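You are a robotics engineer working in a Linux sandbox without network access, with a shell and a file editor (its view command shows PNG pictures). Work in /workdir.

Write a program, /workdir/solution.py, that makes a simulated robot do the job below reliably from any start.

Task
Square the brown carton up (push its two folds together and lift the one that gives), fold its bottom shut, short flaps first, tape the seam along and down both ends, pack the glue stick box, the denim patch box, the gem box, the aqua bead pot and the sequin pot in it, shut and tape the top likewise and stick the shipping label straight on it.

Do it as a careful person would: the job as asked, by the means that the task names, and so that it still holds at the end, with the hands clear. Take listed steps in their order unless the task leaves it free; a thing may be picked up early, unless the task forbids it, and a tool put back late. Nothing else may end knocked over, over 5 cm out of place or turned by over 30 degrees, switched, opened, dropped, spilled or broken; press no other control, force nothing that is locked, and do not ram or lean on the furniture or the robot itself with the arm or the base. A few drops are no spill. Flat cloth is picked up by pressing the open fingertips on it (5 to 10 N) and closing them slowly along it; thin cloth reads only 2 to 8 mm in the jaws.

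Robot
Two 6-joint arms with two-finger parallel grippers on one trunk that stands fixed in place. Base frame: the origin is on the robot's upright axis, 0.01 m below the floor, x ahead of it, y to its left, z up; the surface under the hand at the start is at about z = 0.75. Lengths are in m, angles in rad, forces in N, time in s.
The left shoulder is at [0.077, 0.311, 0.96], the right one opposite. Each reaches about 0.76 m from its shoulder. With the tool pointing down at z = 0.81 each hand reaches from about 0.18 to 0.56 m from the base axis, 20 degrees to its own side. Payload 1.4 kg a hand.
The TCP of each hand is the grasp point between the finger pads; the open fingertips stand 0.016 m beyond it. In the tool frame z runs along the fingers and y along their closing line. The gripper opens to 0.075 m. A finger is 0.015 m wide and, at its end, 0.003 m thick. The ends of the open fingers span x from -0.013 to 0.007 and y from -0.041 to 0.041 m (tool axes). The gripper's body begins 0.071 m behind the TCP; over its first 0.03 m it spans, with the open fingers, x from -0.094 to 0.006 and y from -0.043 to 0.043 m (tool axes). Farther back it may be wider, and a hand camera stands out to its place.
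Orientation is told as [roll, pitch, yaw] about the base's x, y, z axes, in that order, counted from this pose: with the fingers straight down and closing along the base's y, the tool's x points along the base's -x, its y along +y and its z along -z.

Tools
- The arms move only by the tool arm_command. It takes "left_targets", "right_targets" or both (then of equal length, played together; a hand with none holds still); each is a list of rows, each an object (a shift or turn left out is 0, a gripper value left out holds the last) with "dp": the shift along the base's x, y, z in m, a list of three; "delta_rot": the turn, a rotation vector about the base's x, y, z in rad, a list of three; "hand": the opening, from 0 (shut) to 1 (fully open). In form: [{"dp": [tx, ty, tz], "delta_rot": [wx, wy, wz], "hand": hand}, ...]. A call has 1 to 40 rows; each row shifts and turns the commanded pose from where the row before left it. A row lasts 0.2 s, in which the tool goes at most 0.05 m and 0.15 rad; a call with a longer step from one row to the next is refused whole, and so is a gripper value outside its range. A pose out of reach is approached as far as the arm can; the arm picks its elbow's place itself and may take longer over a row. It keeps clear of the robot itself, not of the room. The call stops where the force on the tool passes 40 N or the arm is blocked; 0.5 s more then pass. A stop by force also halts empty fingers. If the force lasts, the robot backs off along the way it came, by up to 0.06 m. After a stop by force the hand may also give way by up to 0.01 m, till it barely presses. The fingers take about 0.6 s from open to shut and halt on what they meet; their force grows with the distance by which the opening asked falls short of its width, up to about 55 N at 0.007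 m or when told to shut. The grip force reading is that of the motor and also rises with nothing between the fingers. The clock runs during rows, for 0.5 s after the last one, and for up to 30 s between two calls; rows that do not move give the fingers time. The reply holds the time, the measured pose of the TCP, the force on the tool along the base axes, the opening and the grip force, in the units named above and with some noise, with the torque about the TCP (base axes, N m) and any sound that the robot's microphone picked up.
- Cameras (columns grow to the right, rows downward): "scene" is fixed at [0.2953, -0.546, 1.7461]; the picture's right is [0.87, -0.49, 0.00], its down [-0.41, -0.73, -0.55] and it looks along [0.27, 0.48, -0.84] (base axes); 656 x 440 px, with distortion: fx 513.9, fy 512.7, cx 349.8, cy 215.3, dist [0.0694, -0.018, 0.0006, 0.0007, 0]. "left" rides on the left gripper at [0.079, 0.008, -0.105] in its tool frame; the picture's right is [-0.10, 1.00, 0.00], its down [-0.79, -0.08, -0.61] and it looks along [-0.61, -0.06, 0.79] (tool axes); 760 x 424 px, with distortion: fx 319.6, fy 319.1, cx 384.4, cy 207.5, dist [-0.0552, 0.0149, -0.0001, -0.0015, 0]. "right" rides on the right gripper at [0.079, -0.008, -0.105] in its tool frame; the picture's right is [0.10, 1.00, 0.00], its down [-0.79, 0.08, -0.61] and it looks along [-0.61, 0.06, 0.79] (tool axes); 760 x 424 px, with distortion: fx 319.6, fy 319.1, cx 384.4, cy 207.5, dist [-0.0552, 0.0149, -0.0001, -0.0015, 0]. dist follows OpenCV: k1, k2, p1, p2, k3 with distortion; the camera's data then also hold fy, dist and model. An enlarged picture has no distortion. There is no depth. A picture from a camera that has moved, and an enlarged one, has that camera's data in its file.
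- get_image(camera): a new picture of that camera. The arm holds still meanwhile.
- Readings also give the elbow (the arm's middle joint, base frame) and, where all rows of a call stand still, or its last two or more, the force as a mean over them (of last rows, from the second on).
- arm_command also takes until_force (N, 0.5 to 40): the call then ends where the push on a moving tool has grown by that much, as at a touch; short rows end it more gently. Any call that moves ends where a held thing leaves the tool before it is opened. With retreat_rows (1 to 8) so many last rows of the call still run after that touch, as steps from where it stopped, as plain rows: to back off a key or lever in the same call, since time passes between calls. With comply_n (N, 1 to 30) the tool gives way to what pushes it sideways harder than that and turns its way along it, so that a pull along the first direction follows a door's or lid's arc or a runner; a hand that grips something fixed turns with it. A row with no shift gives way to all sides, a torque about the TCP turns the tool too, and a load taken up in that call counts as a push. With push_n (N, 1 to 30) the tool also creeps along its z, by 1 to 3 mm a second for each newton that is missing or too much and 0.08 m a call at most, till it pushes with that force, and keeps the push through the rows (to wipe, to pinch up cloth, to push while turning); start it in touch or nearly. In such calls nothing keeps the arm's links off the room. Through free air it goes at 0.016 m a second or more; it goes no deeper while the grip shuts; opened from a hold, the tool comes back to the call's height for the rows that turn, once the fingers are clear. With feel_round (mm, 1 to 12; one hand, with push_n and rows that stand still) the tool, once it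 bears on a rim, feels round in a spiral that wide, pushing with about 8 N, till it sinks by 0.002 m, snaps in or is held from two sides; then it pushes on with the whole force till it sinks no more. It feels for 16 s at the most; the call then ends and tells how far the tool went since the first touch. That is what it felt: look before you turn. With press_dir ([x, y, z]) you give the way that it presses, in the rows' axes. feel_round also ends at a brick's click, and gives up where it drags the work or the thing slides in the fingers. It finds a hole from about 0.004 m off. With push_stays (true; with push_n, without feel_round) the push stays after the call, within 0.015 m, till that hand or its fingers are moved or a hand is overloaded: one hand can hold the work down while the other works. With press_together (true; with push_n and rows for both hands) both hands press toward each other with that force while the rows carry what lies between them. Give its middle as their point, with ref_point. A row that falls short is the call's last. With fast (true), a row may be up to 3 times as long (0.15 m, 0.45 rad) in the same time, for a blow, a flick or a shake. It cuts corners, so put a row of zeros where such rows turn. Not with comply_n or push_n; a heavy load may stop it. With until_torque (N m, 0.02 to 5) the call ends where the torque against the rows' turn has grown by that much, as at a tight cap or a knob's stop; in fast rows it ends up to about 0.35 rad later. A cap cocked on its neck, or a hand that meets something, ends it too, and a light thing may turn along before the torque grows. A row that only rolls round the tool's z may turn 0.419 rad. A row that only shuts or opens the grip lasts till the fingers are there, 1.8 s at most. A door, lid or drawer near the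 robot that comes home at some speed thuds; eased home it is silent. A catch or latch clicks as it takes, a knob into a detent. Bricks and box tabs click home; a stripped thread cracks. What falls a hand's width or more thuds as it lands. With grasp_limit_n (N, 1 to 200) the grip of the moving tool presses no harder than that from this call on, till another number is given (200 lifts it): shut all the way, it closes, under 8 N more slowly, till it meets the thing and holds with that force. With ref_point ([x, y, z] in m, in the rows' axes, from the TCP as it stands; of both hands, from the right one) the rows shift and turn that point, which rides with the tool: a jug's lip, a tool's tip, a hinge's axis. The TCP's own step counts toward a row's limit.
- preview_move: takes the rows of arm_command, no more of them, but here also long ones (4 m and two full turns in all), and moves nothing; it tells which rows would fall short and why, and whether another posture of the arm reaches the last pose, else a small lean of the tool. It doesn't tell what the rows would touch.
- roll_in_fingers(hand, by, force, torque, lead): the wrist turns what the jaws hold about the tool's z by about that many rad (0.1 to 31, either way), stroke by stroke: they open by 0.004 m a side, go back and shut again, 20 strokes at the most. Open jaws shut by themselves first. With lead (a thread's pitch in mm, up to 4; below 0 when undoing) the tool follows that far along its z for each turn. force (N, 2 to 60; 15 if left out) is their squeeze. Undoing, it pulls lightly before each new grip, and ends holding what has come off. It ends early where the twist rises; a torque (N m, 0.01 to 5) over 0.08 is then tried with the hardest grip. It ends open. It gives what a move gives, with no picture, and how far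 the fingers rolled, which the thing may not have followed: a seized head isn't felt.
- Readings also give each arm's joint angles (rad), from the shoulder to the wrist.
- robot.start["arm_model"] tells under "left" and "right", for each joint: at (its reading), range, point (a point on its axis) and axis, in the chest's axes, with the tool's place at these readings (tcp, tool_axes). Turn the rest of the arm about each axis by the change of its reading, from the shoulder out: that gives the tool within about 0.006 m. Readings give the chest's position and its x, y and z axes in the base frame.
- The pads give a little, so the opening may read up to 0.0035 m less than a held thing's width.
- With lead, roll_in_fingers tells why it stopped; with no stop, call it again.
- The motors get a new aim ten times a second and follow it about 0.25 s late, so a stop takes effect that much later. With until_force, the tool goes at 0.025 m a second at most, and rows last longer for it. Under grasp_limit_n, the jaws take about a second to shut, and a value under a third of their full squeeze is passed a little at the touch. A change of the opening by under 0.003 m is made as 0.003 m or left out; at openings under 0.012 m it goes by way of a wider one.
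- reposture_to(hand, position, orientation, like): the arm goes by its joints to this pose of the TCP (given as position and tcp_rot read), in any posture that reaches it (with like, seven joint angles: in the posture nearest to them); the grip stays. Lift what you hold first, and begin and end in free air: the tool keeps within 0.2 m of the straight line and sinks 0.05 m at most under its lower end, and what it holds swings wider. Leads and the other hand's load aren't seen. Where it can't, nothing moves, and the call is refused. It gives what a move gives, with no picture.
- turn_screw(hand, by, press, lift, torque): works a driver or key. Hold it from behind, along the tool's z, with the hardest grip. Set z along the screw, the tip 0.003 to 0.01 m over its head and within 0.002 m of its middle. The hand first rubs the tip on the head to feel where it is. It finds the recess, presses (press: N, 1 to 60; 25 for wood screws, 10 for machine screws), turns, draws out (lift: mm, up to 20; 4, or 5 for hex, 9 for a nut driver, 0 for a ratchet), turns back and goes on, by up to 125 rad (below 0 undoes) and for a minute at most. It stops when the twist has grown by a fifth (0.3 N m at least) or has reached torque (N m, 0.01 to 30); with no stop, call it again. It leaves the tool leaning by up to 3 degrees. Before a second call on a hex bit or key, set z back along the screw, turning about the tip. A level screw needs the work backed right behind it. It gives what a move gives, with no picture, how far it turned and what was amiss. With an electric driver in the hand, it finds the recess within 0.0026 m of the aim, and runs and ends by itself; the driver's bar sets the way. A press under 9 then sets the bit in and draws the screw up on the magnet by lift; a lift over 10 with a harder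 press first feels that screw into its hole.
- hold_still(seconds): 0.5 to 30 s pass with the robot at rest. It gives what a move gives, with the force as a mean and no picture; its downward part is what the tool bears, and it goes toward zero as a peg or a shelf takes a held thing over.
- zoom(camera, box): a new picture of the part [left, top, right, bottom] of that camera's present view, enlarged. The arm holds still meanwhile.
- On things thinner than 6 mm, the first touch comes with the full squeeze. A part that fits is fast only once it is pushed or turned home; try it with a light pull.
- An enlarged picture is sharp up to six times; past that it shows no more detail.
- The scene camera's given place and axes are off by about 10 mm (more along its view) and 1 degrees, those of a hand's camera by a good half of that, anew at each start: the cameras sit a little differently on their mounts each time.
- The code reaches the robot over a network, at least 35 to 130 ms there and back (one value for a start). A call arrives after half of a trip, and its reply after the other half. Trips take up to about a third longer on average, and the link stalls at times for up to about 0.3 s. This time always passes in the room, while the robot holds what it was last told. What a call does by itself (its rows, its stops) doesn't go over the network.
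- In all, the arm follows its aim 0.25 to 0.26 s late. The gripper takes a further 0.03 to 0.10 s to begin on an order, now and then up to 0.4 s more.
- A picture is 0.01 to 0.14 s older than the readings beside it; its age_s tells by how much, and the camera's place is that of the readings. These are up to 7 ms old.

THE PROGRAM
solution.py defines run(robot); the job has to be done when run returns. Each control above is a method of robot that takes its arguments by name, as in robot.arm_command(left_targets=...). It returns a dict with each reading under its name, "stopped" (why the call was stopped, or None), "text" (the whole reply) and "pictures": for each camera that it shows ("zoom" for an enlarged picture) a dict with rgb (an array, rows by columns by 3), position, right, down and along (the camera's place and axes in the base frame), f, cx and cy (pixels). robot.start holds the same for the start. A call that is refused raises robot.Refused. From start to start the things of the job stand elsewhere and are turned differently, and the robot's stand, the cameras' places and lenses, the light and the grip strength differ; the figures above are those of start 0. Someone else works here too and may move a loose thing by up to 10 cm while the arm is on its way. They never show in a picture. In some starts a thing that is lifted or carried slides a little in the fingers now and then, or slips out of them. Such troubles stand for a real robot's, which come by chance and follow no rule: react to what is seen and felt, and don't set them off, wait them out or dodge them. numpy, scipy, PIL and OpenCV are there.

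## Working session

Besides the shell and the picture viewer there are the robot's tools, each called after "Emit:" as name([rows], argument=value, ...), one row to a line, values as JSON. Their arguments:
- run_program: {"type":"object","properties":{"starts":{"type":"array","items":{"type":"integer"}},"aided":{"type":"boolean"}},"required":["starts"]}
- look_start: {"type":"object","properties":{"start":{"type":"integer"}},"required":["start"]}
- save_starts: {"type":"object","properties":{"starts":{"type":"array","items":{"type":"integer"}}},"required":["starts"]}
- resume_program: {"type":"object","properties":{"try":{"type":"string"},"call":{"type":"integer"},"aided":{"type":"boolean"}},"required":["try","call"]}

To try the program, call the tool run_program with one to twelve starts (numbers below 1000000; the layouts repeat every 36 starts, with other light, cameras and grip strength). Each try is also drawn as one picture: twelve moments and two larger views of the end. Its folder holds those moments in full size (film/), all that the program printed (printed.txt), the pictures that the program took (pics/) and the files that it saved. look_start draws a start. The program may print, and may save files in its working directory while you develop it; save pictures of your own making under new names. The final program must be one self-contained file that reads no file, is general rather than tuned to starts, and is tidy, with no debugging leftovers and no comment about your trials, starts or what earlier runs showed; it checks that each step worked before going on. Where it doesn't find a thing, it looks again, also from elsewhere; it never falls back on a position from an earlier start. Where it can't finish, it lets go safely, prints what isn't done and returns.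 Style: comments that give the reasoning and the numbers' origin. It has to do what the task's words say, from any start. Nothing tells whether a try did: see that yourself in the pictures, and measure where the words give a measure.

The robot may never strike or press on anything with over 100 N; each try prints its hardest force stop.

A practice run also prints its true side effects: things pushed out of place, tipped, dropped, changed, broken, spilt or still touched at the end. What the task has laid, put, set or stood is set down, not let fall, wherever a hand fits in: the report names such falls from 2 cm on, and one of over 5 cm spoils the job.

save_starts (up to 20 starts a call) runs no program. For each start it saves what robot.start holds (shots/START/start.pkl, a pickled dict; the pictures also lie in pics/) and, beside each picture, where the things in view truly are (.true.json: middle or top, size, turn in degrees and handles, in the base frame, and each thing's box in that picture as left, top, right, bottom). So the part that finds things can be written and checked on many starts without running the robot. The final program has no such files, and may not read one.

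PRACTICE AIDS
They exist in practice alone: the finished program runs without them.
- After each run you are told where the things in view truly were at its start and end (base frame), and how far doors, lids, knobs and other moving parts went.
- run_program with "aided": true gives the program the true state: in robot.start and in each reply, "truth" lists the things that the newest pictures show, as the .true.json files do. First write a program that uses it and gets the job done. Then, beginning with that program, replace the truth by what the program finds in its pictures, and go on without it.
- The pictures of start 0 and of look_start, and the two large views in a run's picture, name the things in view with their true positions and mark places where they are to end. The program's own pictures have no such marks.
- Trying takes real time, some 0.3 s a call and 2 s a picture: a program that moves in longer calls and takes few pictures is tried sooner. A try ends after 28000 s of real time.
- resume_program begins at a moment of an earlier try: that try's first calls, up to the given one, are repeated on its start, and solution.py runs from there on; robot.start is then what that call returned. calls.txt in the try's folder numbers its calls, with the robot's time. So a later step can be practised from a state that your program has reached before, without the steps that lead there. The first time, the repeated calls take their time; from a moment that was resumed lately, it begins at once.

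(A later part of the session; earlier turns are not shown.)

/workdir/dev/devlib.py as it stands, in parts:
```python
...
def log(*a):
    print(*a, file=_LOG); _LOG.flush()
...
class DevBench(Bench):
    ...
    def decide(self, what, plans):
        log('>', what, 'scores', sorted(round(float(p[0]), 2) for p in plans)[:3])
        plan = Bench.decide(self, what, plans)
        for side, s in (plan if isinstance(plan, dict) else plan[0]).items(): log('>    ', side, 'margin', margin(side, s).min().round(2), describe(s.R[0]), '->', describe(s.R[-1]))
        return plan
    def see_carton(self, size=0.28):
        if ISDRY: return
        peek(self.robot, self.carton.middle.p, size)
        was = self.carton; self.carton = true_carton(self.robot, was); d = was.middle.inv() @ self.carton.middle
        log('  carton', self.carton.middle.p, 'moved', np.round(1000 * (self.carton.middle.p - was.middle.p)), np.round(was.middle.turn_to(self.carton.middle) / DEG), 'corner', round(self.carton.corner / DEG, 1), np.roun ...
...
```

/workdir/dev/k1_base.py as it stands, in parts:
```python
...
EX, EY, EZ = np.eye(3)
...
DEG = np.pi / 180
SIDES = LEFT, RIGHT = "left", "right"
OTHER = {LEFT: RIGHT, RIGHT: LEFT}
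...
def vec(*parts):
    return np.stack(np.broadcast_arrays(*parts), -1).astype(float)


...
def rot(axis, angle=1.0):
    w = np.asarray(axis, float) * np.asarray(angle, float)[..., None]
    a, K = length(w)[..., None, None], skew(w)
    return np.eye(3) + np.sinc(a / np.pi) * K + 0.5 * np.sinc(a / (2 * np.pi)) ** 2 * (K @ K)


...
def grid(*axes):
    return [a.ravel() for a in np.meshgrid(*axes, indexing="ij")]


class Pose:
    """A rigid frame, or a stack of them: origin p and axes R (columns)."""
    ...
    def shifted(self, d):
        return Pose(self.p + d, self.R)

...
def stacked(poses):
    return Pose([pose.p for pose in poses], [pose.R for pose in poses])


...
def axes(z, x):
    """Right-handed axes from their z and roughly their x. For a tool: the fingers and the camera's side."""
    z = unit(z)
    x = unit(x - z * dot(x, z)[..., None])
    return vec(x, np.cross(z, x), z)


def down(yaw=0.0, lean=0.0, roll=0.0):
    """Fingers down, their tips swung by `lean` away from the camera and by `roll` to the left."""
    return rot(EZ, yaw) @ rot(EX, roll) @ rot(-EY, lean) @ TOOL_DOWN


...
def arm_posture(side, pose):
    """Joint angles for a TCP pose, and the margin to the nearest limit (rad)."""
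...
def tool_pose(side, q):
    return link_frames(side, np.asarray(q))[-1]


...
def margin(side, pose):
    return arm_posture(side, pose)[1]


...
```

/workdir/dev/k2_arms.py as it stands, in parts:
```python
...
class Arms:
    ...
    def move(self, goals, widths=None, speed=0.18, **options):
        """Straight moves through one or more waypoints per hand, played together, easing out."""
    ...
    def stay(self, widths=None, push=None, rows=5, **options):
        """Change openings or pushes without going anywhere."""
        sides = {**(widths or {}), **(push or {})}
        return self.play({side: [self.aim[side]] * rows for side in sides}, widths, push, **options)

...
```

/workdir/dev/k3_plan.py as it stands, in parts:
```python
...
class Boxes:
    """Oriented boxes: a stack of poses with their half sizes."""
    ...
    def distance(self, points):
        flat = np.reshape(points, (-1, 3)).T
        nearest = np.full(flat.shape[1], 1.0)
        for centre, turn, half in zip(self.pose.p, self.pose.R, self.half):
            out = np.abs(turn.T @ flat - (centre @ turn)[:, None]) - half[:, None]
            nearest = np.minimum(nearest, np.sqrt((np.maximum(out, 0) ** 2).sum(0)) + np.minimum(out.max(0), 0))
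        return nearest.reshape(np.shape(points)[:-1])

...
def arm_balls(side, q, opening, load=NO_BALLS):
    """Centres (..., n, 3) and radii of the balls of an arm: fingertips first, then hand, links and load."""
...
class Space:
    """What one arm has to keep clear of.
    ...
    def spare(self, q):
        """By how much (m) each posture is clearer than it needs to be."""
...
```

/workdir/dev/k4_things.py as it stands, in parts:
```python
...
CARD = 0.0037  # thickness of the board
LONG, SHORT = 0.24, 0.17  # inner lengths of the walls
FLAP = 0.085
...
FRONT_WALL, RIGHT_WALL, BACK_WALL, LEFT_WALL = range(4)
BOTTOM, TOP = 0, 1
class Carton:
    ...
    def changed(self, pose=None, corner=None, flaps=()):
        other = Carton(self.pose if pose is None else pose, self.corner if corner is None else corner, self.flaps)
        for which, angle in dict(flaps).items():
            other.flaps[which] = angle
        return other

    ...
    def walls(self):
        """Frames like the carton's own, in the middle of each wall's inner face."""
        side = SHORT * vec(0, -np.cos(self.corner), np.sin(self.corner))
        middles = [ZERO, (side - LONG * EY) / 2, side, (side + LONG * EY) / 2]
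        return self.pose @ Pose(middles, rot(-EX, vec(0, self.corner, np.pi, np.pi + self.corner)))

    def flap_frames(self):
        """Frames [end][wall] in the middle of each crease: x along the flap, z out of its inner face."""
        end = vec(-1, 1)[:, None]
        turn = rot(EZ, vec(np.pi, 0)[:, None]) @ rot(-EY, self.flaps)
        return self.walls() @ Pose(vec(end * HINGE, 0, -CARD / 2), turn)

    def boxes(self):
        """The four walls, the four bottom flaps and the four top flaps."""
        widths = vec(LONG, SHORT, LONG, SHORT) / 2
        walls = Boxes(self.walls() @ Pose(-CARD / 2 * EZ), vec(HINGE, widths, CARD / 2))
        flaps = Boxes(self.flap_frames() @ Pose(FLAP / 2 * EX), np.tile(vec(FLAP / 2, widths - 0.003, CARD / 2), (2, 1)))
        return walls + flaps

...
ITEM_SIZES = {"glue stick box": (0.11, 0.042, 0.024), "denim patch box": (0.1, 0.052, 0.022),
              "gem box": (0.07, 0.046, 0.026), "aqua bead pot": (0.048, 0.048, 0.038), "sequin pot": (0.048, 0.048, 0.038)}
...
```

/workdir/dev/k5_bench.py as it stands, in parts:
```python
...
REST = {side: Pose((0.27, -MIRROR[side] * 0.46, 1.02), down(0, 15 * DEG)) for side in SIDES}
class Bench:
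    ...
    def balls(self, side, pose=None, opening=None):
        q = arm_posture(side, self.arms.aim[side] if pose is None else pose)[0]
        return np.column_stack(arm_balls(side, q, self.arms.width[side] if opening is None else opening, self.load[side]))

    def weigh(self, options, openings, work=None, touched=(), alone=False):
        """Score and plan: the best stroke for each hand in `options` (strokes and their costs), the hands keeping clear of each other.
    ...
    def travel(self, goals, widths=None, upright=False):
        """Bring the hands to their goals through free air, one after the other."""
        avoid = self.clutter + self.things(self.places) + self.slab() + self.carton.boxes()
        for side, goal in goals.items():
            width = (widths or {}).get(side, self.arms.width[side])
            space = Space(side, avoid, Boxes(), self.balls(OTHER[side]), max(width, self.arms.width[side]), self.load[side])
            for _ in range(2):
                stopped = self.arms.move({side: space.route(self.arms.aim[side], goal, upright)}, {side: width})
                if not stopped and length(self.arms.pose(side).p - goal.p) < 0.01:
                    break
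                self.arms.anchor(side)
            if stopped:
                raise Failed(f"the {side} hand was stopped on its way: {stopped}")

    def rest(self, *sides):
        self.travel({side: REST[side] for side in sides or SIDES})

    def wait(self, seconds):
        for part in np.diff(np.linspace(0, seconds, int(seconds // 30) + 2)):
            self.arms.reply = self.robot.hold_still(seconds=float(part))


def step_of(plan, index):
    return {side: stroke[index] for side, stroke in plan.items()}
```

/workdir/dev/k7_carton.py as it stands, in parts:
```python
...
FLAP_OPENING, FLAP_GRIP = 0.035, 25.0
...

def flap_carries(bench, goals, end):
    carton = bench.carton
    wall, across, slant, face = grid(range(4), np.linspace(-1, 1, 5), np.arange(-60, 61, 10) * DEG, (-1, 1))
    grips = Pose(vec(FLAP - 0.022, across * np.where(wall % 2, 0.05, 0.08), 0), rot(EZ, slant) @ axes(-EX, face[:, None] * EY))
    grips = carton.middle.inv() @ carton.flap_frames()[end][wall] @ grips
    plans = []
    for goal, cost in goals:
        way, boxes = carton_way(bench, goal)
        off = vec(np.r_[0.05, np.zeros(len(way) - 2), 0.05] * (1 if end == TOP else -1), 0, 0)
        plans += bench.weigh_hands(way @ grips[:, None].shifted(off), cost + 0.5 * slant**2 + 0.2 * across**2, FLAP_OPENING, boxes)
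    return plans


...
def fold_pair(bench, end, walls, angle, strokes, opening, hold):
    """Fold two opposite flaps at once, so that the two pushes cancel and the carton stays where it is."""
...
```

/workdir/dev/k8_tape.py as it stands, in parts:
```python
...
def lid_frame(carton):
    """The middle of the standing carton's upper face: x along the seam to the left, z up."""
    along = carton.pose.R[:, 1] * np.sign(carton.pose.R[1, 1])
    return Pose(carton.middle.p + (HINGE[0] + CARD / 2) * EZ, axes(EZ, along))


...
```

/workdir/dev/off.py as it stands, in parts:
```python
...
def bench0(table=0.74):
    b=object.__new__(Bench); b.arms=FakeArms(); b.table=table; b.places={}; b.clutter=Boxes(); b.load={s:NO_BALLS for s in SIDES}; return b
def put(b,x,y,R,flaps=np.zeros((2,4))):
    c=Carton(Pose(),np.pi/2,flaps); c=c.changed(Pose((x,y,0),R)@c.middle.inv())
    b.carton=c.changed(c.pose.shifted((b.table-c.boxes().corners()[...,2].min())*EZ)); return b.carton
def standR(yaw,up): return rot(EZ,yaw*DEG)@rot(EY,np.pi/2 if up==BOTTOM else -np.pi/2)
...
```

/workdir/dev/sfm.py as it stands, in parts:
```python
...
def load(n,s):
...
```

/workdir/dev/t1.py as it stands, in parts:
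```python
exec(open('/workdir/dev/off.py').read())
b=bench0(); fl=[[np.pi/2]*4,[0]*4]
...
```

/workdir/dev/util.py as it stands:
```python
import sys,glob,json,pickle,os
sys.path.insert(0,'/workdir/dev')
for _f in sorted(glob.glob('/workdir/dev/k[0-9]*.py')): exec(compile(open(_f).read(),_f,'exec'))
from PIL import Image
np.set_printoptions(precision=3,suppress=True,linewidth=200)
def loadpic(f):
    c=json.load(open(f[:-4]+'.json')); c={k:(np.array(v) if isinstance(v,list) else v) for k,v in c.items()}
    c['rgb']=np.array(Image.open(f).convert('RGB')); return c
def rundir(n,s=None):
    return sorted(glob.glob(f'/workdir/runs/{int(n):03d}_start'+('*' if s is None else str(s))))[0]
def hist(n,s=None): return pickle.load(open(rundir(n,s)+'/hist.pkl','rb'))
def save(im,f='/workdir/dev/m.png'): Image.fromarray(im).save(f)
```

View /workdir/dev/m.png

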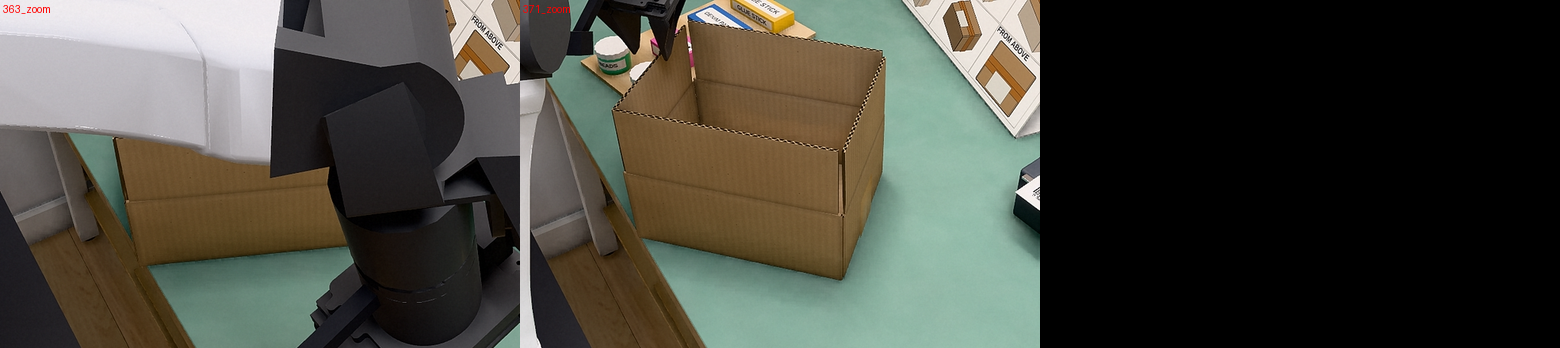

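```bash
cd /workdir && python3 - <<'E'
s=open('dev/k5_bench.py').read()
old=s[s.index("        for side, goal in goals.items():\n            width"):s.index("            for _ in range(2):")]
new='''        for side, goal in goals.items():
            width = (widths or {}).get(side, self.arms.width[side])
            space = Space(side, Boxes(), Boxes(), self.balls(OTHER[side]), max(width, self.arms.width[side]), self.load[side])
            if OTHER[side] in list(goals)[1:] and space.spare(arm_posture(side, goal)[0]) < 0.01:
                self.rest(OTHER[side])
            space.avoid, space.arm = avoid, self.balls(OTHER[side])
'''
s=s.replace(old,new)
open('dev/k5_bench.py','w').write(s)
E
cat > dev/e8.py <<'E'
REST[RIGHT]=tool_pose(RIGHT,vec(-0.5,-0.6,2.2,1.25,np.pi/2,0))
def experiment(robot, A):
    b=DevBench(robot,A); log('>',REST[RIGHT].p)
    fold_pair(b,TOP,(1,3),-25*DEG,one_tip_strokes,0,30); b.rest(); b.see_carton()
    fold_pair(b,TOP,(0,2),-25*DEG,one_tip_strokes,0,5); b.rest(); b.see_carton(); b.wait(10); b.see_carton()
E
dev/B tp.py,e8.py 28 049 308
```

```text
resume 049_start28 308
> [ 0.187 -0.369  0.988]
> fold the flaps scores [1.45]
>     left margin 0.23 z[ 0.17  0.3  -0.94] cam[-0.47 -0.81 -0.34] -> z[ 0.17  0.3  -0.94] cam[-0.47 -0.81 -0.34]
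>     right margin 0.77 z[ 0.84  0.22 -0.5 ] cam[-0.48 -0.13 -0.87] -> z[ 0.84  0.22 -0.5 ] cam[-0.48 -0.13 -0.87]
> fold the flaps scores [1.92]
>     right margin 0.24 z[ 0.17 -0.3  -0.94] cam[-0.47  0.81 -0.34] -> z[ 0.17 -0.3  -0.94] cam[-0.47  0.81 -0.34]
>     left margin 0.46 z[ 0.14 -0.45 -0.88] cam[-0.87  0.37 -0.32] -> z[ 0.14 -0.45 -0.88] cam[-0.87  0.37 -0.32]
dry calls 29 worst margin (np.float64(0.057), 2, 'left', array([0.364, 0.113, 0.967]))
```

Emit:
resume_program(try="049_start28", call=308, aided=true)

```text
start 28: the program ran to its end; ended at 898 s after 34 calls; force stops 0; side effects: none; picture: runs/050_start28/film.png
truly, at the start (base frame, m): brown carton middle [0.493, 0.022, 0.75], turned -91.0 degrees; glue stick box middle [0.617, 0.331, 0.768], turned -80.0 degrees; brown carton inside top [0.449, 0.023, 0.836], turned -91.0 degrees; denim patch box middle [0.538, 0.317, 0.767], turned -80.0 degrees; gem box middle [0.458, 0.303, 0.769], turned -80.0 degrees; aqua bead pot middle [0.373, 0.334, 0.775], turned -80.0 degrees; sequin pot middle [0.389, 0.245, 0.775], turned -80.0 degrees; shipping label middle [0.673, -0.267, 0.823], turned -87.0 degrees; brown carton back bottom flap middle [0.396, -0.145, 0.76], turned to 0.0 degrees (shut 90.0, open 0.0); brown carton front bottom flap middle [0.4, 0.024, 0.75], turned to 0.0 degrees (shut 90.0, open 0.0); brown carton right bottom flap middle [0.399, -0.181, 0.753], turned to -0.0 degrees (shut 90.0, open 0.0); brown carton left bottom flap middle [0.404, 0.059, 0.757], turned to 0.0 degrees (shut 90.0, open 0.0); brown carton back wall middle [0.49, -0.147, 0.76], turned to 178.0 degrees (shut 90.0, open 0.0); brown carton right wall middle [0.489, -0.183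, 0.753], turned to 2.0 degrees (shut 90.0, open 0.0); brown carton left wall middle [0.494, 0.057, 0.757], turned to 2.0 degrees (shut 90.0, open 0.0); brown carton back top flap middle [0.583, -0.15, 0.76], turned to 0.0 degrees (shut 90.0, open 0.0)
truly, at the end (base frame, m): brown carton middle [0.512, -0.02, 0.801], turned -50.0 degrees; glue stick box middle [0.617, 0.332, 0.768], turned -80.0 degrees; brown carton inside top [0.445, -0.076, 0.756], turned -50.0 degrees; denim patch box middle [0.539, 0.325, 0.767], turned -82.0 degrees; gem box middle [0.458, 0.304, 0.769], turned -80.0 degrees; sequin pot middle [0.389, 0.246, 0.775], turned -80.0 degrees; shipping label middle [0.673, -0.267, 0.823], turned -87.0 degrees; brown carton back top flap middle [0.368, -0.138, 0.892], turned to -16.6 degrees (shut 90.0, open 0.0); red tape gun middle [0.388, -0.503, 0.777], turned -108.0 degrees; brown carton back wall middle [0.377, -0.13, 0.8], turned to 89.2 degrees (shut 90.0, open 0.0); order board middle [0.499, 0.311, 0.752], turned -80.0 degrees; brown carton right top flap middle [0.524, -0.169, 0.89], turned to -2.2 degrees (shut 90.0, open 0.0); brown carton back bottom flap middle [0.41, -0.102, 0.75], turned to 90.0 degrees (shut 90.0, open 0.0); brown carton right wall middle [0.523, -0.168, 0.8], turned to 90.8 degrees (shut 90.0, open 0.0); brown carton left top flap middle [0.356, 0.03, 0.888], turned to -20.6 degrees (shut 90.0, open 0.0)
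truly, parts that move: brown carton back bottom flap turns from 90 (shut) to 0 (open) degrees: 0 at the start, 0 to 90.1 on the way, 90 at the end; brown carton front bottom flap turns from 90 (shut) to 0 (open) degrees: 0 at the start, 0 to 0 on the way, 0 at the end; brown carton right bottom flap turns from 90 (shut) to 0 (open) degrees: -0 at the start, -0 to 89.9 on the way, 89.7 at the end; brown carton left bottom flap turns from 90 (shut) to 0 (open) degrees: 0 at the start, 0 to 0 on the way, 0 at the end; brown carton back wall turns from 90 (shut) to 0 (open) degrees: 178 at the start, 89.2 to 178 on the way, 89.2 at the end; brown carton right wall turns from 90 (shut) to 0 (open) degrees: 2 at the start, 2 to 90.8 on the way, 90.8 at the end; brown carton left wall turns from 90 (shut) to 0 (open) degrees: 2 at the start, 2 to 90.8 on the way, 90.8 at the end; brown carton back top flap turns from 90 (shut) to 0 (open) degrees: 0 at the start, -33.7 to 1.1 on the way, -16.6 at the end
```

```bash
cd /workdir && dev/L "" 3 520
```

```text
runs/050_start28
> [0.187 -0.369 0.988]
> fold the flaps scores [1.45]
> left margin 0.23 z[0.17 0.3 -0.94] cam[-0.47 -0.81 -0.34] -> z[0.17 0.3 -0.94] cam[-0.47 -0.81 -0.34]
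> right margin 0.77 z[0.84 0.22 -0.5 ] cam[-0.48 -0.13 -0.87] -> z[0.84 0.22 -0.5 ] cam[-0.48 -0.13 -0.87]
#309 | R[0.186 -0.371 0.987] e[-1 -2 -1] r[0 1 0] F[3 2 4] w35.0 C[0.482, 0.03, 0.8] y-50 t90 bb=90 W=90.8
#310 | L[0.343 0.044 0.915] e[-8 -2 -4] r[0 1 -1] F[0 -1 3] w0.0 C[0.482, 0.03, 0.8] y-50 t90 bb=90 rb=90 W=90.8
#311 | R[0.459 -0.105 0.909] e[-3 -3 -4] r[-1 1 0] F[0 1 4] w0.0
#312 | L[0.335 0.056 0.924] e[-1 -7 -1] r[-1 0 0] F[5 -9 2] w0.0 | R[0.475 -0.119 0.917] e[-2 0 -2] r[0 0 0] F[-8 -2 0] w0.0 C[0.479, 0.034, 0.8] y-51 t90 bb=90 rb=90 W=90.8
#313 | L[0.33 0.067 0.923] e[-4 0 -1] r[0 0 -1] F[6 -9 -1] w0.0 | R[0.48 -0.126 0.915] e[0 -3 -3] r[-2 0 1] F[-9 -2 1] w0.0 C[0.48, 0.035, 0.8] y-51 t90 bb=90 lt=-9 rb=90 rt=-6 W=90.8
#314 | L[0.326 0.072 0.922] e[-4 2 -2] r[1 1 -1] F[8 -11 2] w0.0 | R[0.483 -0.129 0.915] e[0 -2 -3] r[-3 -1 1] F[-10 1 0] w0.0 C[0.48, 0.035, 0.801] y-51 t90 bb=90 lt=-13 rb=90 rt=-10 W=90.8
#315 | L[0.323 0.079 0.92 ] e[-4 5 -4] r[1 1 0] F[8 -11 1] w0.0 | R[0.486 -0.134 0.915] e[1 -4 -3] r[-4 -1 2] F[-10 3 1] w0.0 C[0.482, 0.033, 0.801] y-51 t90 bb=90 lt=-22 rb=90 rt=-14 W=90.8
#316 | L[0.319 0.083 0.92 ] e[-5 5 -2] r[1 1 0] F[6 -8 1] w0.0 | R[0.49 -0.14 0.913] e[1 -6 -3] r[-5 -1 2] F[-10 2 0] w0.0 C[0.485, 0.028, 0.8] y-51 t90 bb=90 lt=-30 rb=90 rt=-15 W=90.8
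#317 | L[0.314 0.09 0.917] e[-7 9 -4] r[2 2 0] F[6 -9 1] w0.0 | R[0.494 -0.145 0.913] e[3 -8 -2] r[-6 -2 2] F[-11 2 0] w0.0 C[0.489, 0.023, 0.8] y-51 t90 bb=90 lt=-40 rb=90 rt=-15 W=90.8
#318 | L[0.288 0.117 0.914] e[-30 32 -6] r[7 8 -1] F[4 -6 1] w0.0 | R[0.509 -0.172 0.916] e[14 -31 3] r[-8 -4 -2] F[-7 -3 0] w0.0 C[0.519, -0.015, 0.8] y-52 t90 lt=-21 rb=90 W=90.8
#319 hold t=827.9 | L[0.284 0.121 0.915] e[-35 37 -5] r[8 9 -1] F[4 -5 0] w0.0 | R[0.51 -0.174 0.917] e[15 -34 3] r[-9 -4 -2] F[-7 -2 1] w0.0 C[0.52, -0.017, 0.8] y-52 t90 lt=-21 rb=90 W=90.8
#320 hold t=843.5 | L[0.284 0.121 0.915] e[-35 37 -5] r[8 9 -1] F[4 -5 0] w0.0 | R[0.51 -0.175 0.917] e[15 -34 3] r[-9 -4 -2] F[-7 -2 1] w0.0
#321 | L[0.336 0.062 0.924] e[0 -1 -1] r[0 0 0] F[-5 6 -2] w0.0 | R[0.476 -0.122 0.914] e[-1 -2 -4] r[-1 0 0] F[7 2 -2] w0.0 C[0.52, -0.017, 0.801] y-52 t90 lt=-21 rb=90 W=90.8
#322 | L[0.267 0.462 1.018] e[-3 2 -2] r[0 1 0] F[5 5 4] w0.0 C[0.52, -0.017, 0.801] y-52 t90 bb=90 lt=-21 rb=90 W=90.8
#323 | R[0.185 -0.369 0.988] e[-2 0 0] r[0 0 0] F[3 2 4] w0.0 C[0.52, -0.017, 0.801] y-52 t90 bb=90 W=90.8
 carton [0.451 -0.069 0.801] moved [37. -45. 0.] [0. 0. -2.] corner 90.8 [[90, 90, 90, 90], [0, -2, 1, -18]]
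> fold the flaps scores [1.96]
> right margin 0.26 z[0.04 -0.17 -0.98] cam[-0.25 0.95 -0.17] -> z[0.04 -0.17 -0.98] cam[-0.25 0.95 -0.17]
> left margin 0.41 z[0.28 -0.51 -0.81] cam[-0.84 0.28 -0.47] -> z[0.28 -0.51 -0.81] cam[-0.84 0.28 -0.47]
#325 | R[0.397 -0.104 0.919] e[-5 1 -4] r[0 1 0] F[1 0 2] w0.0 C[0.52, -0.017, 0.801] y-52 t90 bb=90 lt=-21 rb=90 W=90.8
#326 | L[0.488 -0.03 0.918] e[-8 -6 -4] r[0 1 -1] F[2 -1 3] w0.0
#327 repo t=862.3 | L[0.492 -0.029 0.918] e[3 0 1] r[0 -1 0] F[-1 0 0] w0.0
#328 | L[0.497 -0.024 0.92 ] e[2 0 -2] r[0 0 0] F[-8 3 -4] w0.0
#329 | L[0.509 -0.015 0.926] e[-5 -5 -1] r[-1 1 -1] F[-15 4 -3] w0.0 | R[0.388 -0.113 0.93 ] e[5 6 1] r[1 -1 0] F[8 6 2] w0.0 C[0.521, -0.017, 0.8] y-52 t90 bb=90 lt=-21 rb=90 W=90.8
#330 | L[0.514 -0.011 0.925] e[-4 -3 -2] r[-1 1 -1] F[-11 1 -1] w0.0 | R[0.38 -0.118 0.929] e[0 4 0] r[0 0 3] F[8 6 0] w0.0 C[0.52, -0.017, 0.8] y-52 t90 bb=90 bt=-8 ft=-8 lt=-21 rb=90 W=90.8
#331 | L[0.517 -0.008 0.925] e[-4 -3 -2] r[0 1 -1] F[-15 2 -2] w0.0 | R[0.373 -0.123 0.927] e[-4 2 -1] r[-1 1 4] F[10 8 2] w0.0 C[0.52, -0.017, 0.801] y-52 t90 bb=90 bt=-13 ft=-12 lt=-21 rb=90 W=90.8
#332 | L[0.52 -0.004 0.923] e[-5 -3 -3] r[0 1 -1] F[-20 2 -3] w0.0 | R[0.367 -0.127 0.927] e[-5 0 -1] r[-1 1 5] F[11 9 2] w0.0 C[0.516, -0.019, 0.801] y-51 t90 bb=90 bt=-15 ft=-17 lt=-21 rb=90 W=90.8
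#333 | L[0.525 0.001 0.919] e[-3 0 -6] r[0 1 0] F[-19 2 -2] w0.0 | R[0.364 -0.132 0.926] e[-6 -1 -1] r[-1 1 5] F[10 10 2] w0.0 C[0.513, -0.02, 0.801] y-51 t90 bb=90 bt=-18 ft=-25 lt=-21 rb=90 W=90.8
#334 | L[0.528 0.004 0.917] e[-4 0 -6] r[1 1 0] F[-21 1 -2] w0.0 | R[0.358 -0.136 0.923] e[-7 -3 -2] r[-2 2 6] F[10 8 1] w0.0 C[0.512, -0.02, 0.801] y-51 t90 bb=90 bt=-24 ft=-28 lt=-21 rb=90 W=90.8
#335 | L[0.531 0.009 0.913] e[-4 2 -9] r[1 1 0] F[-18 0 -2] w0.0 | R[0.351 -0.144 0.918] e[-11 -8 -5] r[-3 3 7] F[9 10 1] w0.0 C[0.511, -0.02, 0.801] y-50 t90 bb=90 bt=-33 ft=-35 lt=-21 rb=90 W=90.8
#336 hold t=877.5 | L[0.532 0.011 0.911] e[-3 5 -11] r[1 1 0] F[-17 0 -1] w0.0 | R[0.35 -0.147 0.918] e[-12 -11 -6] r[-4 3 7] F[9 9 1] w0.0 C[0.509, -0.02, 0.801] y-49 t90 bb=90 bt=-34 ft=-38 lt=-21 rb=90 W=90.8
#337 | L[0.512 -0.012 0.922] e[-2 -2 -5] r[0 1 0] F[15 -7 3] w0.0 | R[0.384 -0.123 0.928] e[0 -4 -1] r[-1 0 1] F[-8 -4 -1] w0.0 C[0.512, -0.02, 0.801] y-50 t90 bb=90 bt=-17 ft=-19 lt=-21 rb=90 W=90.8
#338 | L[0.267 0.46 1.018] e[-3 0 -2] r[0 1 0] F[6 4 4] w0.0
#339 | R[0.184 -0.371 0.987] e[-3 -1 -1] r[0 1 -1] F[3 0 3] w0.0 C[0.512, -0.02, 0.801] y-50 t90 bb=90 bt=-17 lt=-21 W=90.8
 carton [0.444 -0.075 0.801] moved [-6. -6. 0.] [0. 0. 3.] corner 91.0 [[90, 90, 90, 90], [-18, -2, -17, -21]]
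#341 hold t=897.6 | L[0.269 0.461 1.018] e[-1 1 -2] r[0 0 0] F[5 3 5] w0.0 | R[0.186 -0.372 0.988] e[-1 -3 0] r[0 0 -1] F[3 0 4] w0.0
 carton [0.444 -0.075 0.801] moved [-0. -0. 0.] [0. 0. 0.] corner 91.0 [[90, 90, 90, 90], [-18, -2, -17, -21]]
real time 108
```

View /workdir/dev/m.png

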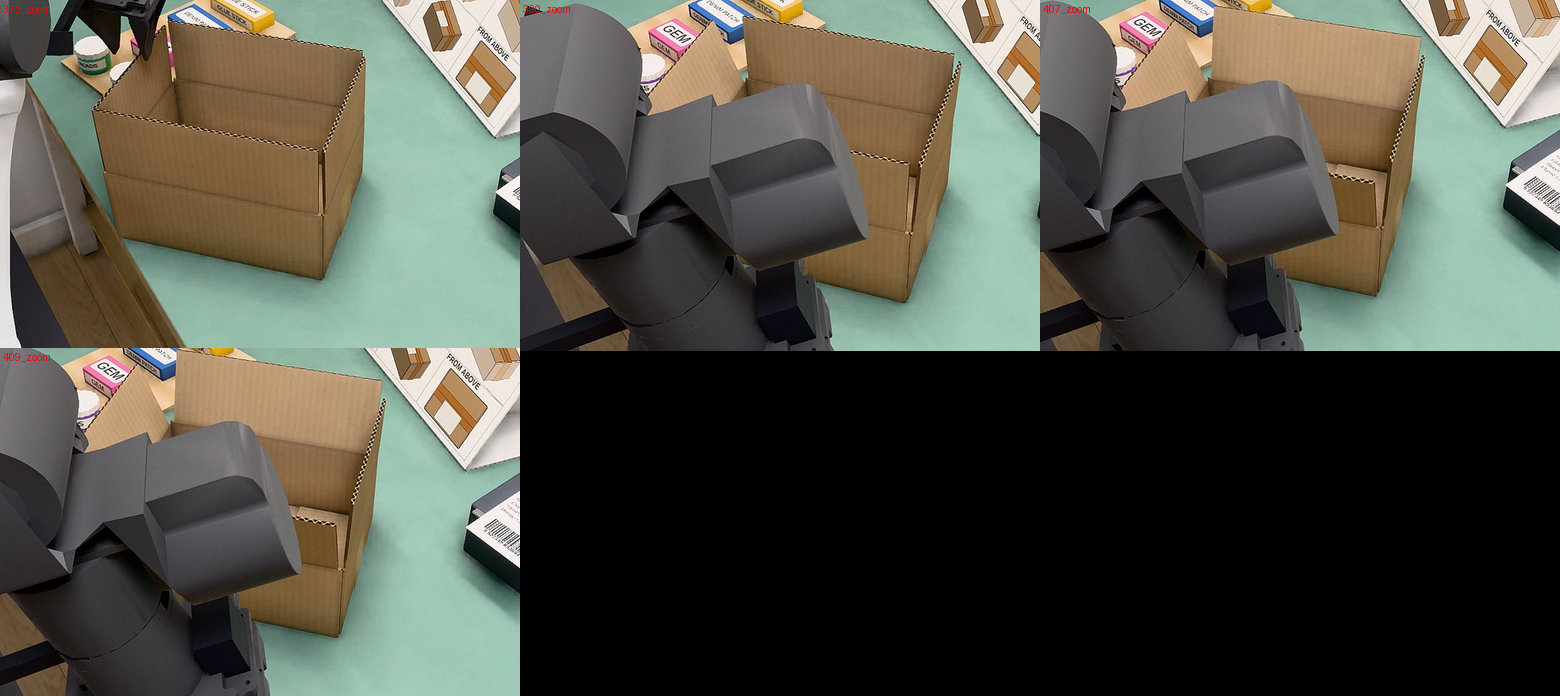

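```bash
cd /workdir && cat dev/off.py && cat dev/e9.py | head -40; cat dev/e3.py; cat dev/e7.py
```

```text
exec(open('/workdir/dev/util.py').read())
class FakeArms:
    aim=dict(REST); width={s:0.0 for s in SIDES}
def bench0(table=0.74):
    b=object.__new__(Bench); b.arms=FakeArms(); b.table=table; b.places={}; b.clutter=Boxes(); b.load={s:NO_BALLS for s in SIDES}; return b
def put(b,x,y,R,flaps=np.zeros((2,4))):
    c=Carton(Pose(),np.pi/2,flaps); c=c.changed(Pose((x,y,0),R)@c.middle.inv())
    b.carton=c.changed(c.pose.shifted((b.table-c.boxes().corners()[...,2].min())*EZ)); return b.carton
def standR(yaw,up): return rot(EZ,yaw*DEG)@rot(EY,np.pi/2 if up==BOTTOM else -np.pi/2)
def known(s):
    K={}
    for f in glob.glob(f'/workdir/shots/{s%36}/pics/*.true.json'):
        d=json.load(open(f))
        for t in (d if isinstance(d,list) else d.get('things',d)): K[t['name']]=t
    return K
def experiment(robot, A):
    b=DevBench(robot,A); rng=np.random.default_rng(1); out=[]
    for phase in (0,1):
        if phase: b.travel({LEFT:Pose((0.45,0.0,0.98),down(-40*DEG,35*DEG))})
        else: b.rest()
        q0=arm_posture(RIGHT,A.sent[RIGHT])[0]
        Q=rng.uniform(np.maximum(JOINT_LOW+0.1,(-0.9,-0.6,0.6,-9,0.25,-9)),np.minimum(JOINT_HIGH-0.1,(1.5,9,9,9,2.9,9)),(60000,6))
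        ob=b.balls(LEFT,A.sent[LEFT])
        def clear(Q):
            c,r=arm_balls(RIGHT,Q,0.075)
            return (ROBOT_BODY.distance(c)-r).min(-1),(length(c[...,None,:]-ob[:,:3])-r[:,None]-ob[:,3]).min((-1,-2)),c
        P=tool_pose(RIGHT,Q); Q=Q[(P.p[:,0]>0.18)&(P.p[:,2]>0.74)&(P.p[:,2]<1.15)&(P.R[:,2,2]<0.2)][:8000]
        d=clear(Q)
        Q=Q[(d[phase]<0.0)&(d[phase]>-0.02)&(d[1-phase]>0.06)][:110]
        for q in Q:
            qs=q0+(q-q0)*(1-(1-np.linspace(0,1,31)[1:,None])**1.6); Ps=tool_pose(RIGHT,qs); last=A.sent[RIGHT]; rows=[]
            for p in Ps: rows.append({'dp':(p.p-last.p).tolist(),'delta_rot':last.turn_to(p).tolist()}); last=p
            try: r=robot._r.preview_move(right_targets=rows)
            except robot.Refused as e: r={'text':str(e)}
            out.append((phase,qs,arm_posture(LEFT,read_pose(A.reply,LEFT))[0],r['text']))
    pickle.dump(out,open('prev.pkl','wb'))
def square(robot,A,top=110):
    L,R=SIDES
    def sp(side,**k): return dev_space(robot,A,side,**k)
    C=true_flat(robot); K=true_carton(robot)
    def F(*f): return C.R@vec(*f)
    ang=vec(2,6,15,30,50,70,90,top)*DEG
    pts=np.vstack([(0,-0.425,0.04),(0,-0.425,0.0),vec(0,-0.24-0.17*np.cos(ang)-0.005*np.sin(ang),0.17*np.sin(ang)-0.006-0.008*np.sin(ang))])
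    r=poke(sp(R,work=K.boxes(),opening=0),C@pts,((overhang(ATTITUDES,F(0,1,0))-0.15)/0.05)**2+tilt(ATTITUDES)**2+3*dot(ATTITUDES[...,1],F(1,0,0))**2,name='r')
    l=poke(sp(L,work=K.changed(corner=85*DEG).boxes(),opening=0),C@np.array([(0,0.015,0.0),(0,0.004,0.0)]),(np.maximum(overhang(ATTITUDES,F(0,-1,0))+0.15,0)/0.05)**2+tilt(ATTITUDES)**2+3*dot(ATTITUDES[...,1],F(1,0,0))**2,name='l')
    A.move({R:sp(R,work=K.boxes()).route(A.aim[R],r[0]),L:sp(L,work=K.boxes()).route(A.aim[L],l[0].shifted(0.04*EZ))},{R:0,L:0})
    A.move({L:l[0],R:r[1]},speed=0.08)
    A.move({L:l[1],R:r[2]},speed=0.03,push={L:F(0,-3,-4),R:F(0,3,-1)})
    A.stay(rows=6,push={L:F(0,-19,-6),R:F(0,19,0)})
    for P,f,t in zip(r[3:],(17,12,7,4,3,2,2),(0,0,0,0.1,0.2,0.35,0.5)):
        A.move({R:P,L:l[1].turned(F(-t,0,0),l[1]@TIP)},speed=0.06,push={L:F(0,-f,-2-f/5),R:F(0,f,0)})
    return C,l,r
def experiment(robot, A):
    L,R=SIDES
    C,l,r=square(robot,A)
    A.move({R:r[-1].shifted(C.R@(0,-0.12,0))},speed=0.08,push={L:ZERO,R:ZERO})
    robot.hold_still(seconds=2);robot.hold_still(seconds=20)
    peek(robot,C@(0,-0.2,0.05),0.35)
def experiment(robot, A):
    b=DevBench(robot,A); b.places[GUN]=true_gun(robot)
    take_gun(b,CARRY_GRIP); put_gun(b,planar(0.39,-0.45,robot.table,-110*DEG)@Pose((0.085,0.027,0)))
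    if not ISDRY: robot.get_image(camera=RIGHT); b.places[GUN]=true_gun(robot)
    take_gun(b,TAPING_GRIP)
    lid=lid_frame(b.carton); E=LONG/2+CARD+ROLLER_RADIUS
    for lean in (0,15,30,45,60): log('>',lean,margin(RIGHT,lid@gun_on_lid(vec(-E-0.03,-E,-E,-0.1,0,0.12),vec(-0.045,-0.045,0,0.013,0.013,0.013),lean*DEG)@TAPING_GRIP))
    for lean in (-15,-30,-45,-60): log('>',lean,margin(RIGHT,lid@gun_on_lid(vec(-0.1,0,0.12,E),vec(0.013,0.013,0.013,-0.045),lean*DEG)@TAPING_GRIP))
    b.travel({RIGHT:lid@gun_on_lid(-E-0.04,-0.045,40*DEG)@TAPING_GRIP})
    shut=b.carton.changed(flaps={(0,0):np.pi/2,(0,2):np.pi/2})
    lean,tw,face=grid(np.arange(0,60,5)*DEG,np.arange(-40,41,10)*DEG,(0,np.pi))
    st=lid@Pose(vec(0.06,0,[0.06,0]),(rot(EZ,tw)@rot(EY,lean)@rot(EZ,face)@TOOL_DOWN)[:,None])@Pose(-TIP)
    p=b.choose('hold',{LEFT:(st,(lean-0.5)**2+tw**2)},{LEFT:0.075},[b.carton.boxes(),shut.boxes()])
    b.travel(step_of(p,0),{LEFT:0.075}); A.move(step_of(p,1),speed=0.05,push={LEFT:-12*EZ})
    b.see_carton()
    robot.get_image(camera=RIGHT); robot.get_image(camera=LEFT)
```

```bash
cd /workdir && cat > /tmp/a.py <<'E'
exec(open('/workdir/dev/off.py').read())
b=bench0()
SL={"glue stick box":(0.054,0.036),"denim patch box":(0.06,-0.035),"gem box":(-0.055,0.036),"aqua bead pot":(-0.087,-0.035),"sequin pot":(-0.026,-0.035)}
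for pos,yaw in (((0.42,-0.03),38),((0.42,-0.03),48),((0.42,-0.08),42)):
  for fl in ((0,0,0,-40),(0,-20,0,-20),(0,-35,0,-35),(-18,-20,-18,-20),(-18,-35,-18,-35)):
    F=np.array([[90]*4,fl])*DEG
    c=put(b,*pos,standR(yaw,TOP),F)
    if c.walls().p[3,1]<c.walls().p[1,1]: c=put(b,*pos,standR(yaw+180,TOP),F)
    floor=lid_frame(c); floor=floor.shifted((b.table+2*CARD-floor.p[2])*EZ)
    for my in (1,-1):
      s=''
      for n,(x,y) in SL.items():
        L,Wd,Hh=ITEM_SIZES[n]
        lean,off=grid(np.arange(-20,41,5)*DEG,np.linspace(-1,1,5)*max(L/2-0.025,0))
        P=floor@Pose(vec(x+off,y*my,0.02 if Hh<0.03 else 0.028),down(np.pi,lean))
        sp=Space(LEFT,Boxes(),c.boxes()[[0,1,2,3,8,9,10,11]],opening=Wd+0.008).spare(arm_posture(LEFT,P)[0])
        sp=np.where(margin(LEFT,P)>0.05,sp,-1)
        ok=sp>-0.008
        s+=f' | {n[:4]} {sp.max()*1000:.0f} '+(f'{lean[ok].min()/DEG:.0f}..{lean[ok].max()/DEG:.0f}' if ok.any() else '-')
      print(pos,yaw,fl,my,s)
E
python3 /tmp/a.py
```

```text
(0.42, -0.03) 38 (0, 0, 0, -40) 1  | glue -8 - | deni -12 - | gem  -10 - | aqua -11 - | sequ -10 -
(0.42, -0.03) 38 (0, 0, 0, -40) -1  | glue -8 - | deni -12 - | gem  -10 - | aqua -11 - | sequ -10 -
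(0.42, -0.03) 38 (0, -20, 0, -20) 1  | glue -8 - | deni -12 - | gem  -10 - | aqua -10 - | sequ -10 -
(0.42, -0.03) 38 (0, -20, 0, -20) -1  | glue -8 - | deni -12 - | gem  -10 - | aqua -10 - | sequ -10 -
(0.42, -0.03) 38 (0, -35, 0, -35) 1  | glue -8 - | deni -12 - | gem  -10 - | aqua -9 - | sequ -10 -
(0.42, -0.03) 38 (0, -35, 0, -35) -1  | glue -8 - | deni -12 - | gem  -10 - | aqua -9 - | sequ -10 -
(0.42, -0.03) 38 (-18, -20, -18, -20) 1  | glue -6 20..25 | deni -8 - | gem  -7 25..40 | aqua -6 40..40 | sequ -7 15..20
(0.42, -0.03) 38 (-18, -20, -18, -20) -1  | glue -6 20..25 | deni -8 - | gem  -7 25..40 | aqua -6 40..40 | sequ -7 15..20
(0.42, -0.03) 38 (-18, -35, -18, -35) 1  | glue -6 30..35 | deni -8 - | gem  -7 25..40 | aqua -6 35..40 | sequ -6 15..20
(0.42, -0.03) 38 (-18, -35, -18, -35) -1  | glue -6 30..35 | deni -8 - | gem  -7 25..40 | aqua -6 35..40 | sequ -6 15..20
(0.42, -0.03) 48 (0, 0, 0, -40) 1  | glue -8 - | deni -12 - | gem  -10 - | aqua -11 - | sequ -10 -
(0.42, -0.03) 48 (0, 0, 0, -40) -1  | glue -8 - | deni -12 - | gem  -10 - | aqua -11 - | sequ -10 -
(0.42, -0.03) 48 (0, -20, 0, -20) 1  | glue -8 - | deni -12 - | gem  -10 - | aqua -10 - | sequ -10 -
(0.42, -0.03) 48 (0, -20, 0, -20) -1  | glue -8 - | deni -12 - | gem  -10 - | aqua -10 - | sequ -10 -
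(0.42, -0.03) 48 (0, -35, 0, -35) 1  | glue -8 - | deni -12 - | gem  -10 - | aqua -9 - | sequ -10 -
(0.42, -0.03) 48 (0, -35, 0, -35) -1  | glue -8 - | deni -12 - | gem  -10 - | aqua -9 - | sequ -10 -
(0.42, -0.03) 48 (-18, -20, -18, -20) 1  | glue -6 20..25 | deni -8 - | gem  -7 25..40 | aqua -6 40..40 | sequ -7 15..20
(0.42, -0.03) 48 (-18, -20, -18, -20) -1  | glue -6 20..25 | deni -8 - | gem  -7 25..40 | aqua -6 40..40 | sequ -7 15..20
(0.42, -0.03) 48 (-18, -35, -18, -35) 1  | glue -6 30..35 | deni -8 - | gem  -7 25..40 | aqua -6 35..40 | sequ -6 15..20
(0.42, -0.03) 48 (-18, -35, -18, -35) -1  | glue -6 30..35 | deni -8 - | gem  -7 25..40 | aqua -6 35..40 | sequ -6 15..20
(0.42, -0.08) 42 (0, 0, 0, -40) 1  | glue -8 - | deni -12 - | gem  -10 - | aqua -11 - | sequ -10 -
(0.42, -0.08) 42 (0, 0, 0, -40) -1  | glue -8 - | deni -12 - | gem  -10 - | aqua -11 - | sequ -10 -
(0.42, -0.08) 42 (0, -20, 0, -20) 1  | glue -8 - | deni -12 - | gem  -10 - | aqua -10 - | sequ -10 -
(0.42, -0.08) 42 (0, -20, 0, -20) -1  | glue -8 - | deni -12 - | gem  -10 - | aqua -10 - | sequ -10 -
(0.42, -0.08) 42 (0, -35, 0, -35) 1  | glue -8 - | deni -12 - | gem  -10 - | aqua -9 - | sequ -10 -
(0.42, -0.08) 42 (0, -35, 0, -35) -1  | glue -8 - | deni -12 - | gem  -10 - | aqua -9 - | sequ -10 -
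(0.42, -0.08) 42 (-18, -20, -18, -20) 1  | glue -6 20..25 | deni -8 - | gem  -7 25..40 | aqua -6 40..40 | sequ -7 20..20
(0.42, -0.08) 42 (-18, -20, -18, -20) -1  | glue -6 20..25 | deni -8 - | gem  -7 25..40 | aqua -6 40..40 | sequ -7 20..20
(0.42, -0.08) 42 (-18, -35, -18, -35) 1  | glue -6 30..35 | deni -8 - | gem  -7 25..40 | aqua -6 35..40 | sequ -6 20..20
(0.42, -0.08) 42 (-18, -35, -18, -35) -1  | glue -6 30..35 | deni -8 - | gem  -7 25..40 | aqua -6 35..40 | sequ -6 20..20
```

```bash
cd /workdir && cat > /tmp/a.py <<'E'
exec(open('/workdir/dev/off.py').read())
b=bench0()
SL={"glue stick box":(0.052,0.036),"denim patch box":(0.058,-0.033),"gem box":(-0.055,0.035),"aqua bead pot":(-0.086,-0.034),"sequin pot":(-0.027,-0.034)}
for pos,yaw in (((0.42,-0.03),40),):
  for fl in ((0,0,0,0),(0,0,0,-20),(0,0,0,-40),(0,-20,0,-20),(0,-35,0,-35),(-18,0,-18,-40),(-18,-20,-18,-20),(-18,-35,-18,-35)):
    F=np.array([[90]*4,fl])*DEG
    c=put(b,*pos,standR(yaw,TOP),F)
    if c.walls().p[3,1]<c.walls().p[1,1]: c=put(b,*pos,standR(yaw+180,TOP),F)
    floor=lid_frame(c); floor=floor.shifted((b.table+2*CARD-floor.p[2])*EZ)
    for my in (1,-1):
      s=''
      for n,(x,y) in SL.items():
        L,Wd,Hh=ITEM_SIZES[n]
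        lean,off,roll=grid(np.arange(-20,41,5)*DEG,np.linspace(-1,1,5)*max(L/2-0.025,0),np.arange(-6,7,3)*DEG)
        P=floor@Pose(vec(x+off,y*my,0.02 if Hh<0.03 else 0.028),down(np.pi,lean,roll))
        cc,rr=arm_balls(LEFT,arm_posture(LEFT,P)[0],Wd+0.008)
        sp=(c.boxes()[[0,1,2,3,8,9,10,11]].distance(cc)-rr).min(-1)
        sp=np.where(margin(LEFT,P)>0.05,sp,-1)
        ok=sp>0
        s+=f' | {n[:4]} {sp.max()*1000:.0f} '+(f'{lean[ok].min()/DEG:.0f}..{lean[ok].max()/DEG:.0f} off{np.abs(off[ok]).min()*1000:.0f}' if ok.any() else '-')
      print(fl,my,s)
E
python3 /tmp/a.py
```

```text
(0, 0, 0, 0) 1  | glue 2 5..30 off15 | deni 0 5..5 off25 | gem  1 20..40 off0 | aqua -7 - | sequ 1 15..15 off0
(0, 0, 0, 0) -1  | glue 2 5..30 off15 | deni 0 5..5 off25 | gem  1 20..40 off0 | aqua -7 - | sequ 1 15..15 off0
(0, 0, 0, -20) 1  | glue 1 20..25 off0 | deni -0 - | gem  1 20..40 off0 | aqua -7 - | sequ 1 15..20 off0
(0, 0, 0, -20) -1  | glue 1 20..25 off0 | deni -0 - | gem  1 20..40 off0 | aqua -7 - | sequ 1 15..20 off0
(0, 0, 0, -40) 1  | glue 2 -10..35 off0 | deni 0 0..0 off25 | gem  1 20..40 off0 | aqua -7 - | sequ 1 15..20 off0
(0, 0, 0, -40) -1  | glue 2 -10..35 off0 | deni 0 0..0 off25 | gem  1 20..40 off0 | aqua -7 - | sequ 1 15..20 off0
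(0, -20, 0, -20) 1  | glue 2 -5..25 off0 | deni -0 - | gem  1 20..40 off0 | aqua 0 40..40 off0 | sequ 1 10..20 off0
(0, -20, 0, -20) -1  | glue 2 -5..25 off0 | deni -0 - | gem  1 20..40 off0 | aqua 0 40..40 off0 | sequ 1 10..20 off0
(0, -35, 0, -35) 1  | glue 2 -10..35 off0 | deni 0 0..0 off25 | gem  1 20..40 off0 | aqua 0 40..40 off0 | sequ 1 10..20 off0
(0, -35, 0, -35) -1  | glue 2 -10..35 off0 | deni 0 0..0 off25 | gem  1 20..40 off0 | aqua 0 40..40 off0 | sequ 1 10..20 off0
(-18, 0, -18, -40) 1  | glue 2 -10..35 off0 | deni 0 0..0 off25 | gem  1 20..40 off0 | aqua -7 - | sequ 1 15..20 off0
(-18, 0, -18, -40) -1  | glue 2 -10..35 off0 | deni 0 0..0 off25 | gem  1 20..40 off0 | aqua -7 - | sequ 1 15..20 off0
(-18, -20, -18, -20) 1  | glue 2 -5..25 off0 | deni -0 - | gem  1 20..40 off0 | aqua 0 40..40 off0 | sequ 1 10..20 off0
(-18, -20, -18, -20) -1  | glue 2 -5..25 off0 | deni -0 - | gem  1 20..40 off0 | aqua 0 40..40 off0 | sequ 1 10..20 off0
(-18, -35, -18, -35) 1  | glue 2 -10..35 off0 | deni 0 0..0 off25 | gem  1 20..40 off0 | aqua 0 40..40 off0 | sequ 1 10..20 off0
(-18, -35, -18, -35) -1  | glue 2 -10..35 off0 | deni 0 0..0 off25 | gem  1 20..40 off0 | aqua 0 40..40 off0 | sequ 1 10..20 off0
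```

```bash
cd /workdir && python3 - <<'E'
s=open('dev/k7_carton.py').read()
old=s[s.index("def flap_carries"):s.index("    plans = []\n    for goal, cost in goals:")]
new='''def flap_grips(width):
    """Ways to take a flap in the jaws, in the flap's frame, and their costs."""
    across, slant, face = grid(np.linspace(-1, 1, 5), np.arange(-60, 61, 10) * DEG, (-1, 1))
    grips = Pose(vec(FLAP - 0.022, across * (width / 2 - 0.038), 0), rot(EZ, slant) @ axes(-EX, face[:, None] * EY))
    return grips, 0.5 * slant**2 + 0.2 * across**2


def plan_splay(bench, walls):
    carton = bench.carton
    flaps = dict(zip(SIDES, sorted(walls, key=lambda wall: -carton.walls().p[wall, 1])))
    states = [carton] * 2 + [carton.changed(flaps={(TOP, wall): angle * DEG for wall in walls})
                             for angle in (-18, -36, -54, -26, -26)]
    grips, cost = flap_grips(SHORT)
    off = vec(np.r_[0.04, np.zeros(len(states) - 2), 0.04], 0, 0)
    options = {side: (stacked([state.flap_frames()[TOP, flaps[side]] for state in states]) @ grips[:, None].shifted(off), cost)
               for side in SIDES}
    return bench.weigh(options, dict.fromkeys(SIDES, FLAP_OPENING), [state.boxes() for state in states]), states[-1]


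def splay_flaps(bench):
    """Bend the short top flaps outward, each in one hand's jaws: the hand with its camera is nearly as long as the carton."""
    arms = bench.arms
    scored, splayed = plan_splay(bench, (RIGHT_WALL, LEFT_WALL))
    plan = bench.decide("bend the flaps out", [scored])
    bench.travel(step_of(plan, 0), dict.fromkeys(SIDES, FLAP_OPENING))
    arms.move(step_of(plan, 1), speed=0.06)
    arms.stay(dict.fromkeys(SIDES, 0), rows=1, grasp_limit_n=FLAP_GRIP)
    arms.move({side: plan[side][2:-1] for side in SIDES}, speed=0.04)
    arms.stay(dict.fromkeys(SIDES, FLAP_OPENING), rows=1)
    arms.move(step_of(plan, -1), speed=0.1)
    bench.carton = splayed


'''+old
s=s.replace(old,new)
open('dev/k7_carton.py','w').write(s)
E
cat > /tmp/a.py <<'E'
exec(open('/workdir/dev/off.py').read())
b=bench0()
for pos in ((0.38,-0.03),(0.42,-0.03),(0.46,-0.03),(0.42,-0.08)):
  s=''
  for yaw in (0,15,30,38,45,60):
    c=put(b,*pos,standR(yaw,TOP),np.array([[90]*4,[0]*4])*DEG)
    s+=f' {yaw}:{plan_splay(b,(1,3))[0][0]:.1f}/{plan_splay(b,(0,2))[0][0]:.1f}'
  print(pos,s)
E
python3 /tmp/a.py
```

```text
(0.38, -0.03)  0:0.0/40.0 15:0.0/0.6 30:0.1/0.3 38:0.2/0.4 45:0.7/0.2 60:0.4/0.0
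(0.42, -0.03)  0:0.0/40.0 15:0.0/40.0 30:0.1/0.4 38:0.2/0.3 45:0.3/0.2 60:0.5/0.1
(0.46, -0.03)  0:0.0/40.0 15:0.1/40.0 30:0.2/0.6 38:0.2/0.4 45:0.4/0.3 60:40.0/0.1
(0.42, -0.08)  0:0.0/40.0 15:0.1/40.0 30:0.1/0.5 38:0.2/0.3 45:0.4/0.2 60:0.6/0.1
```

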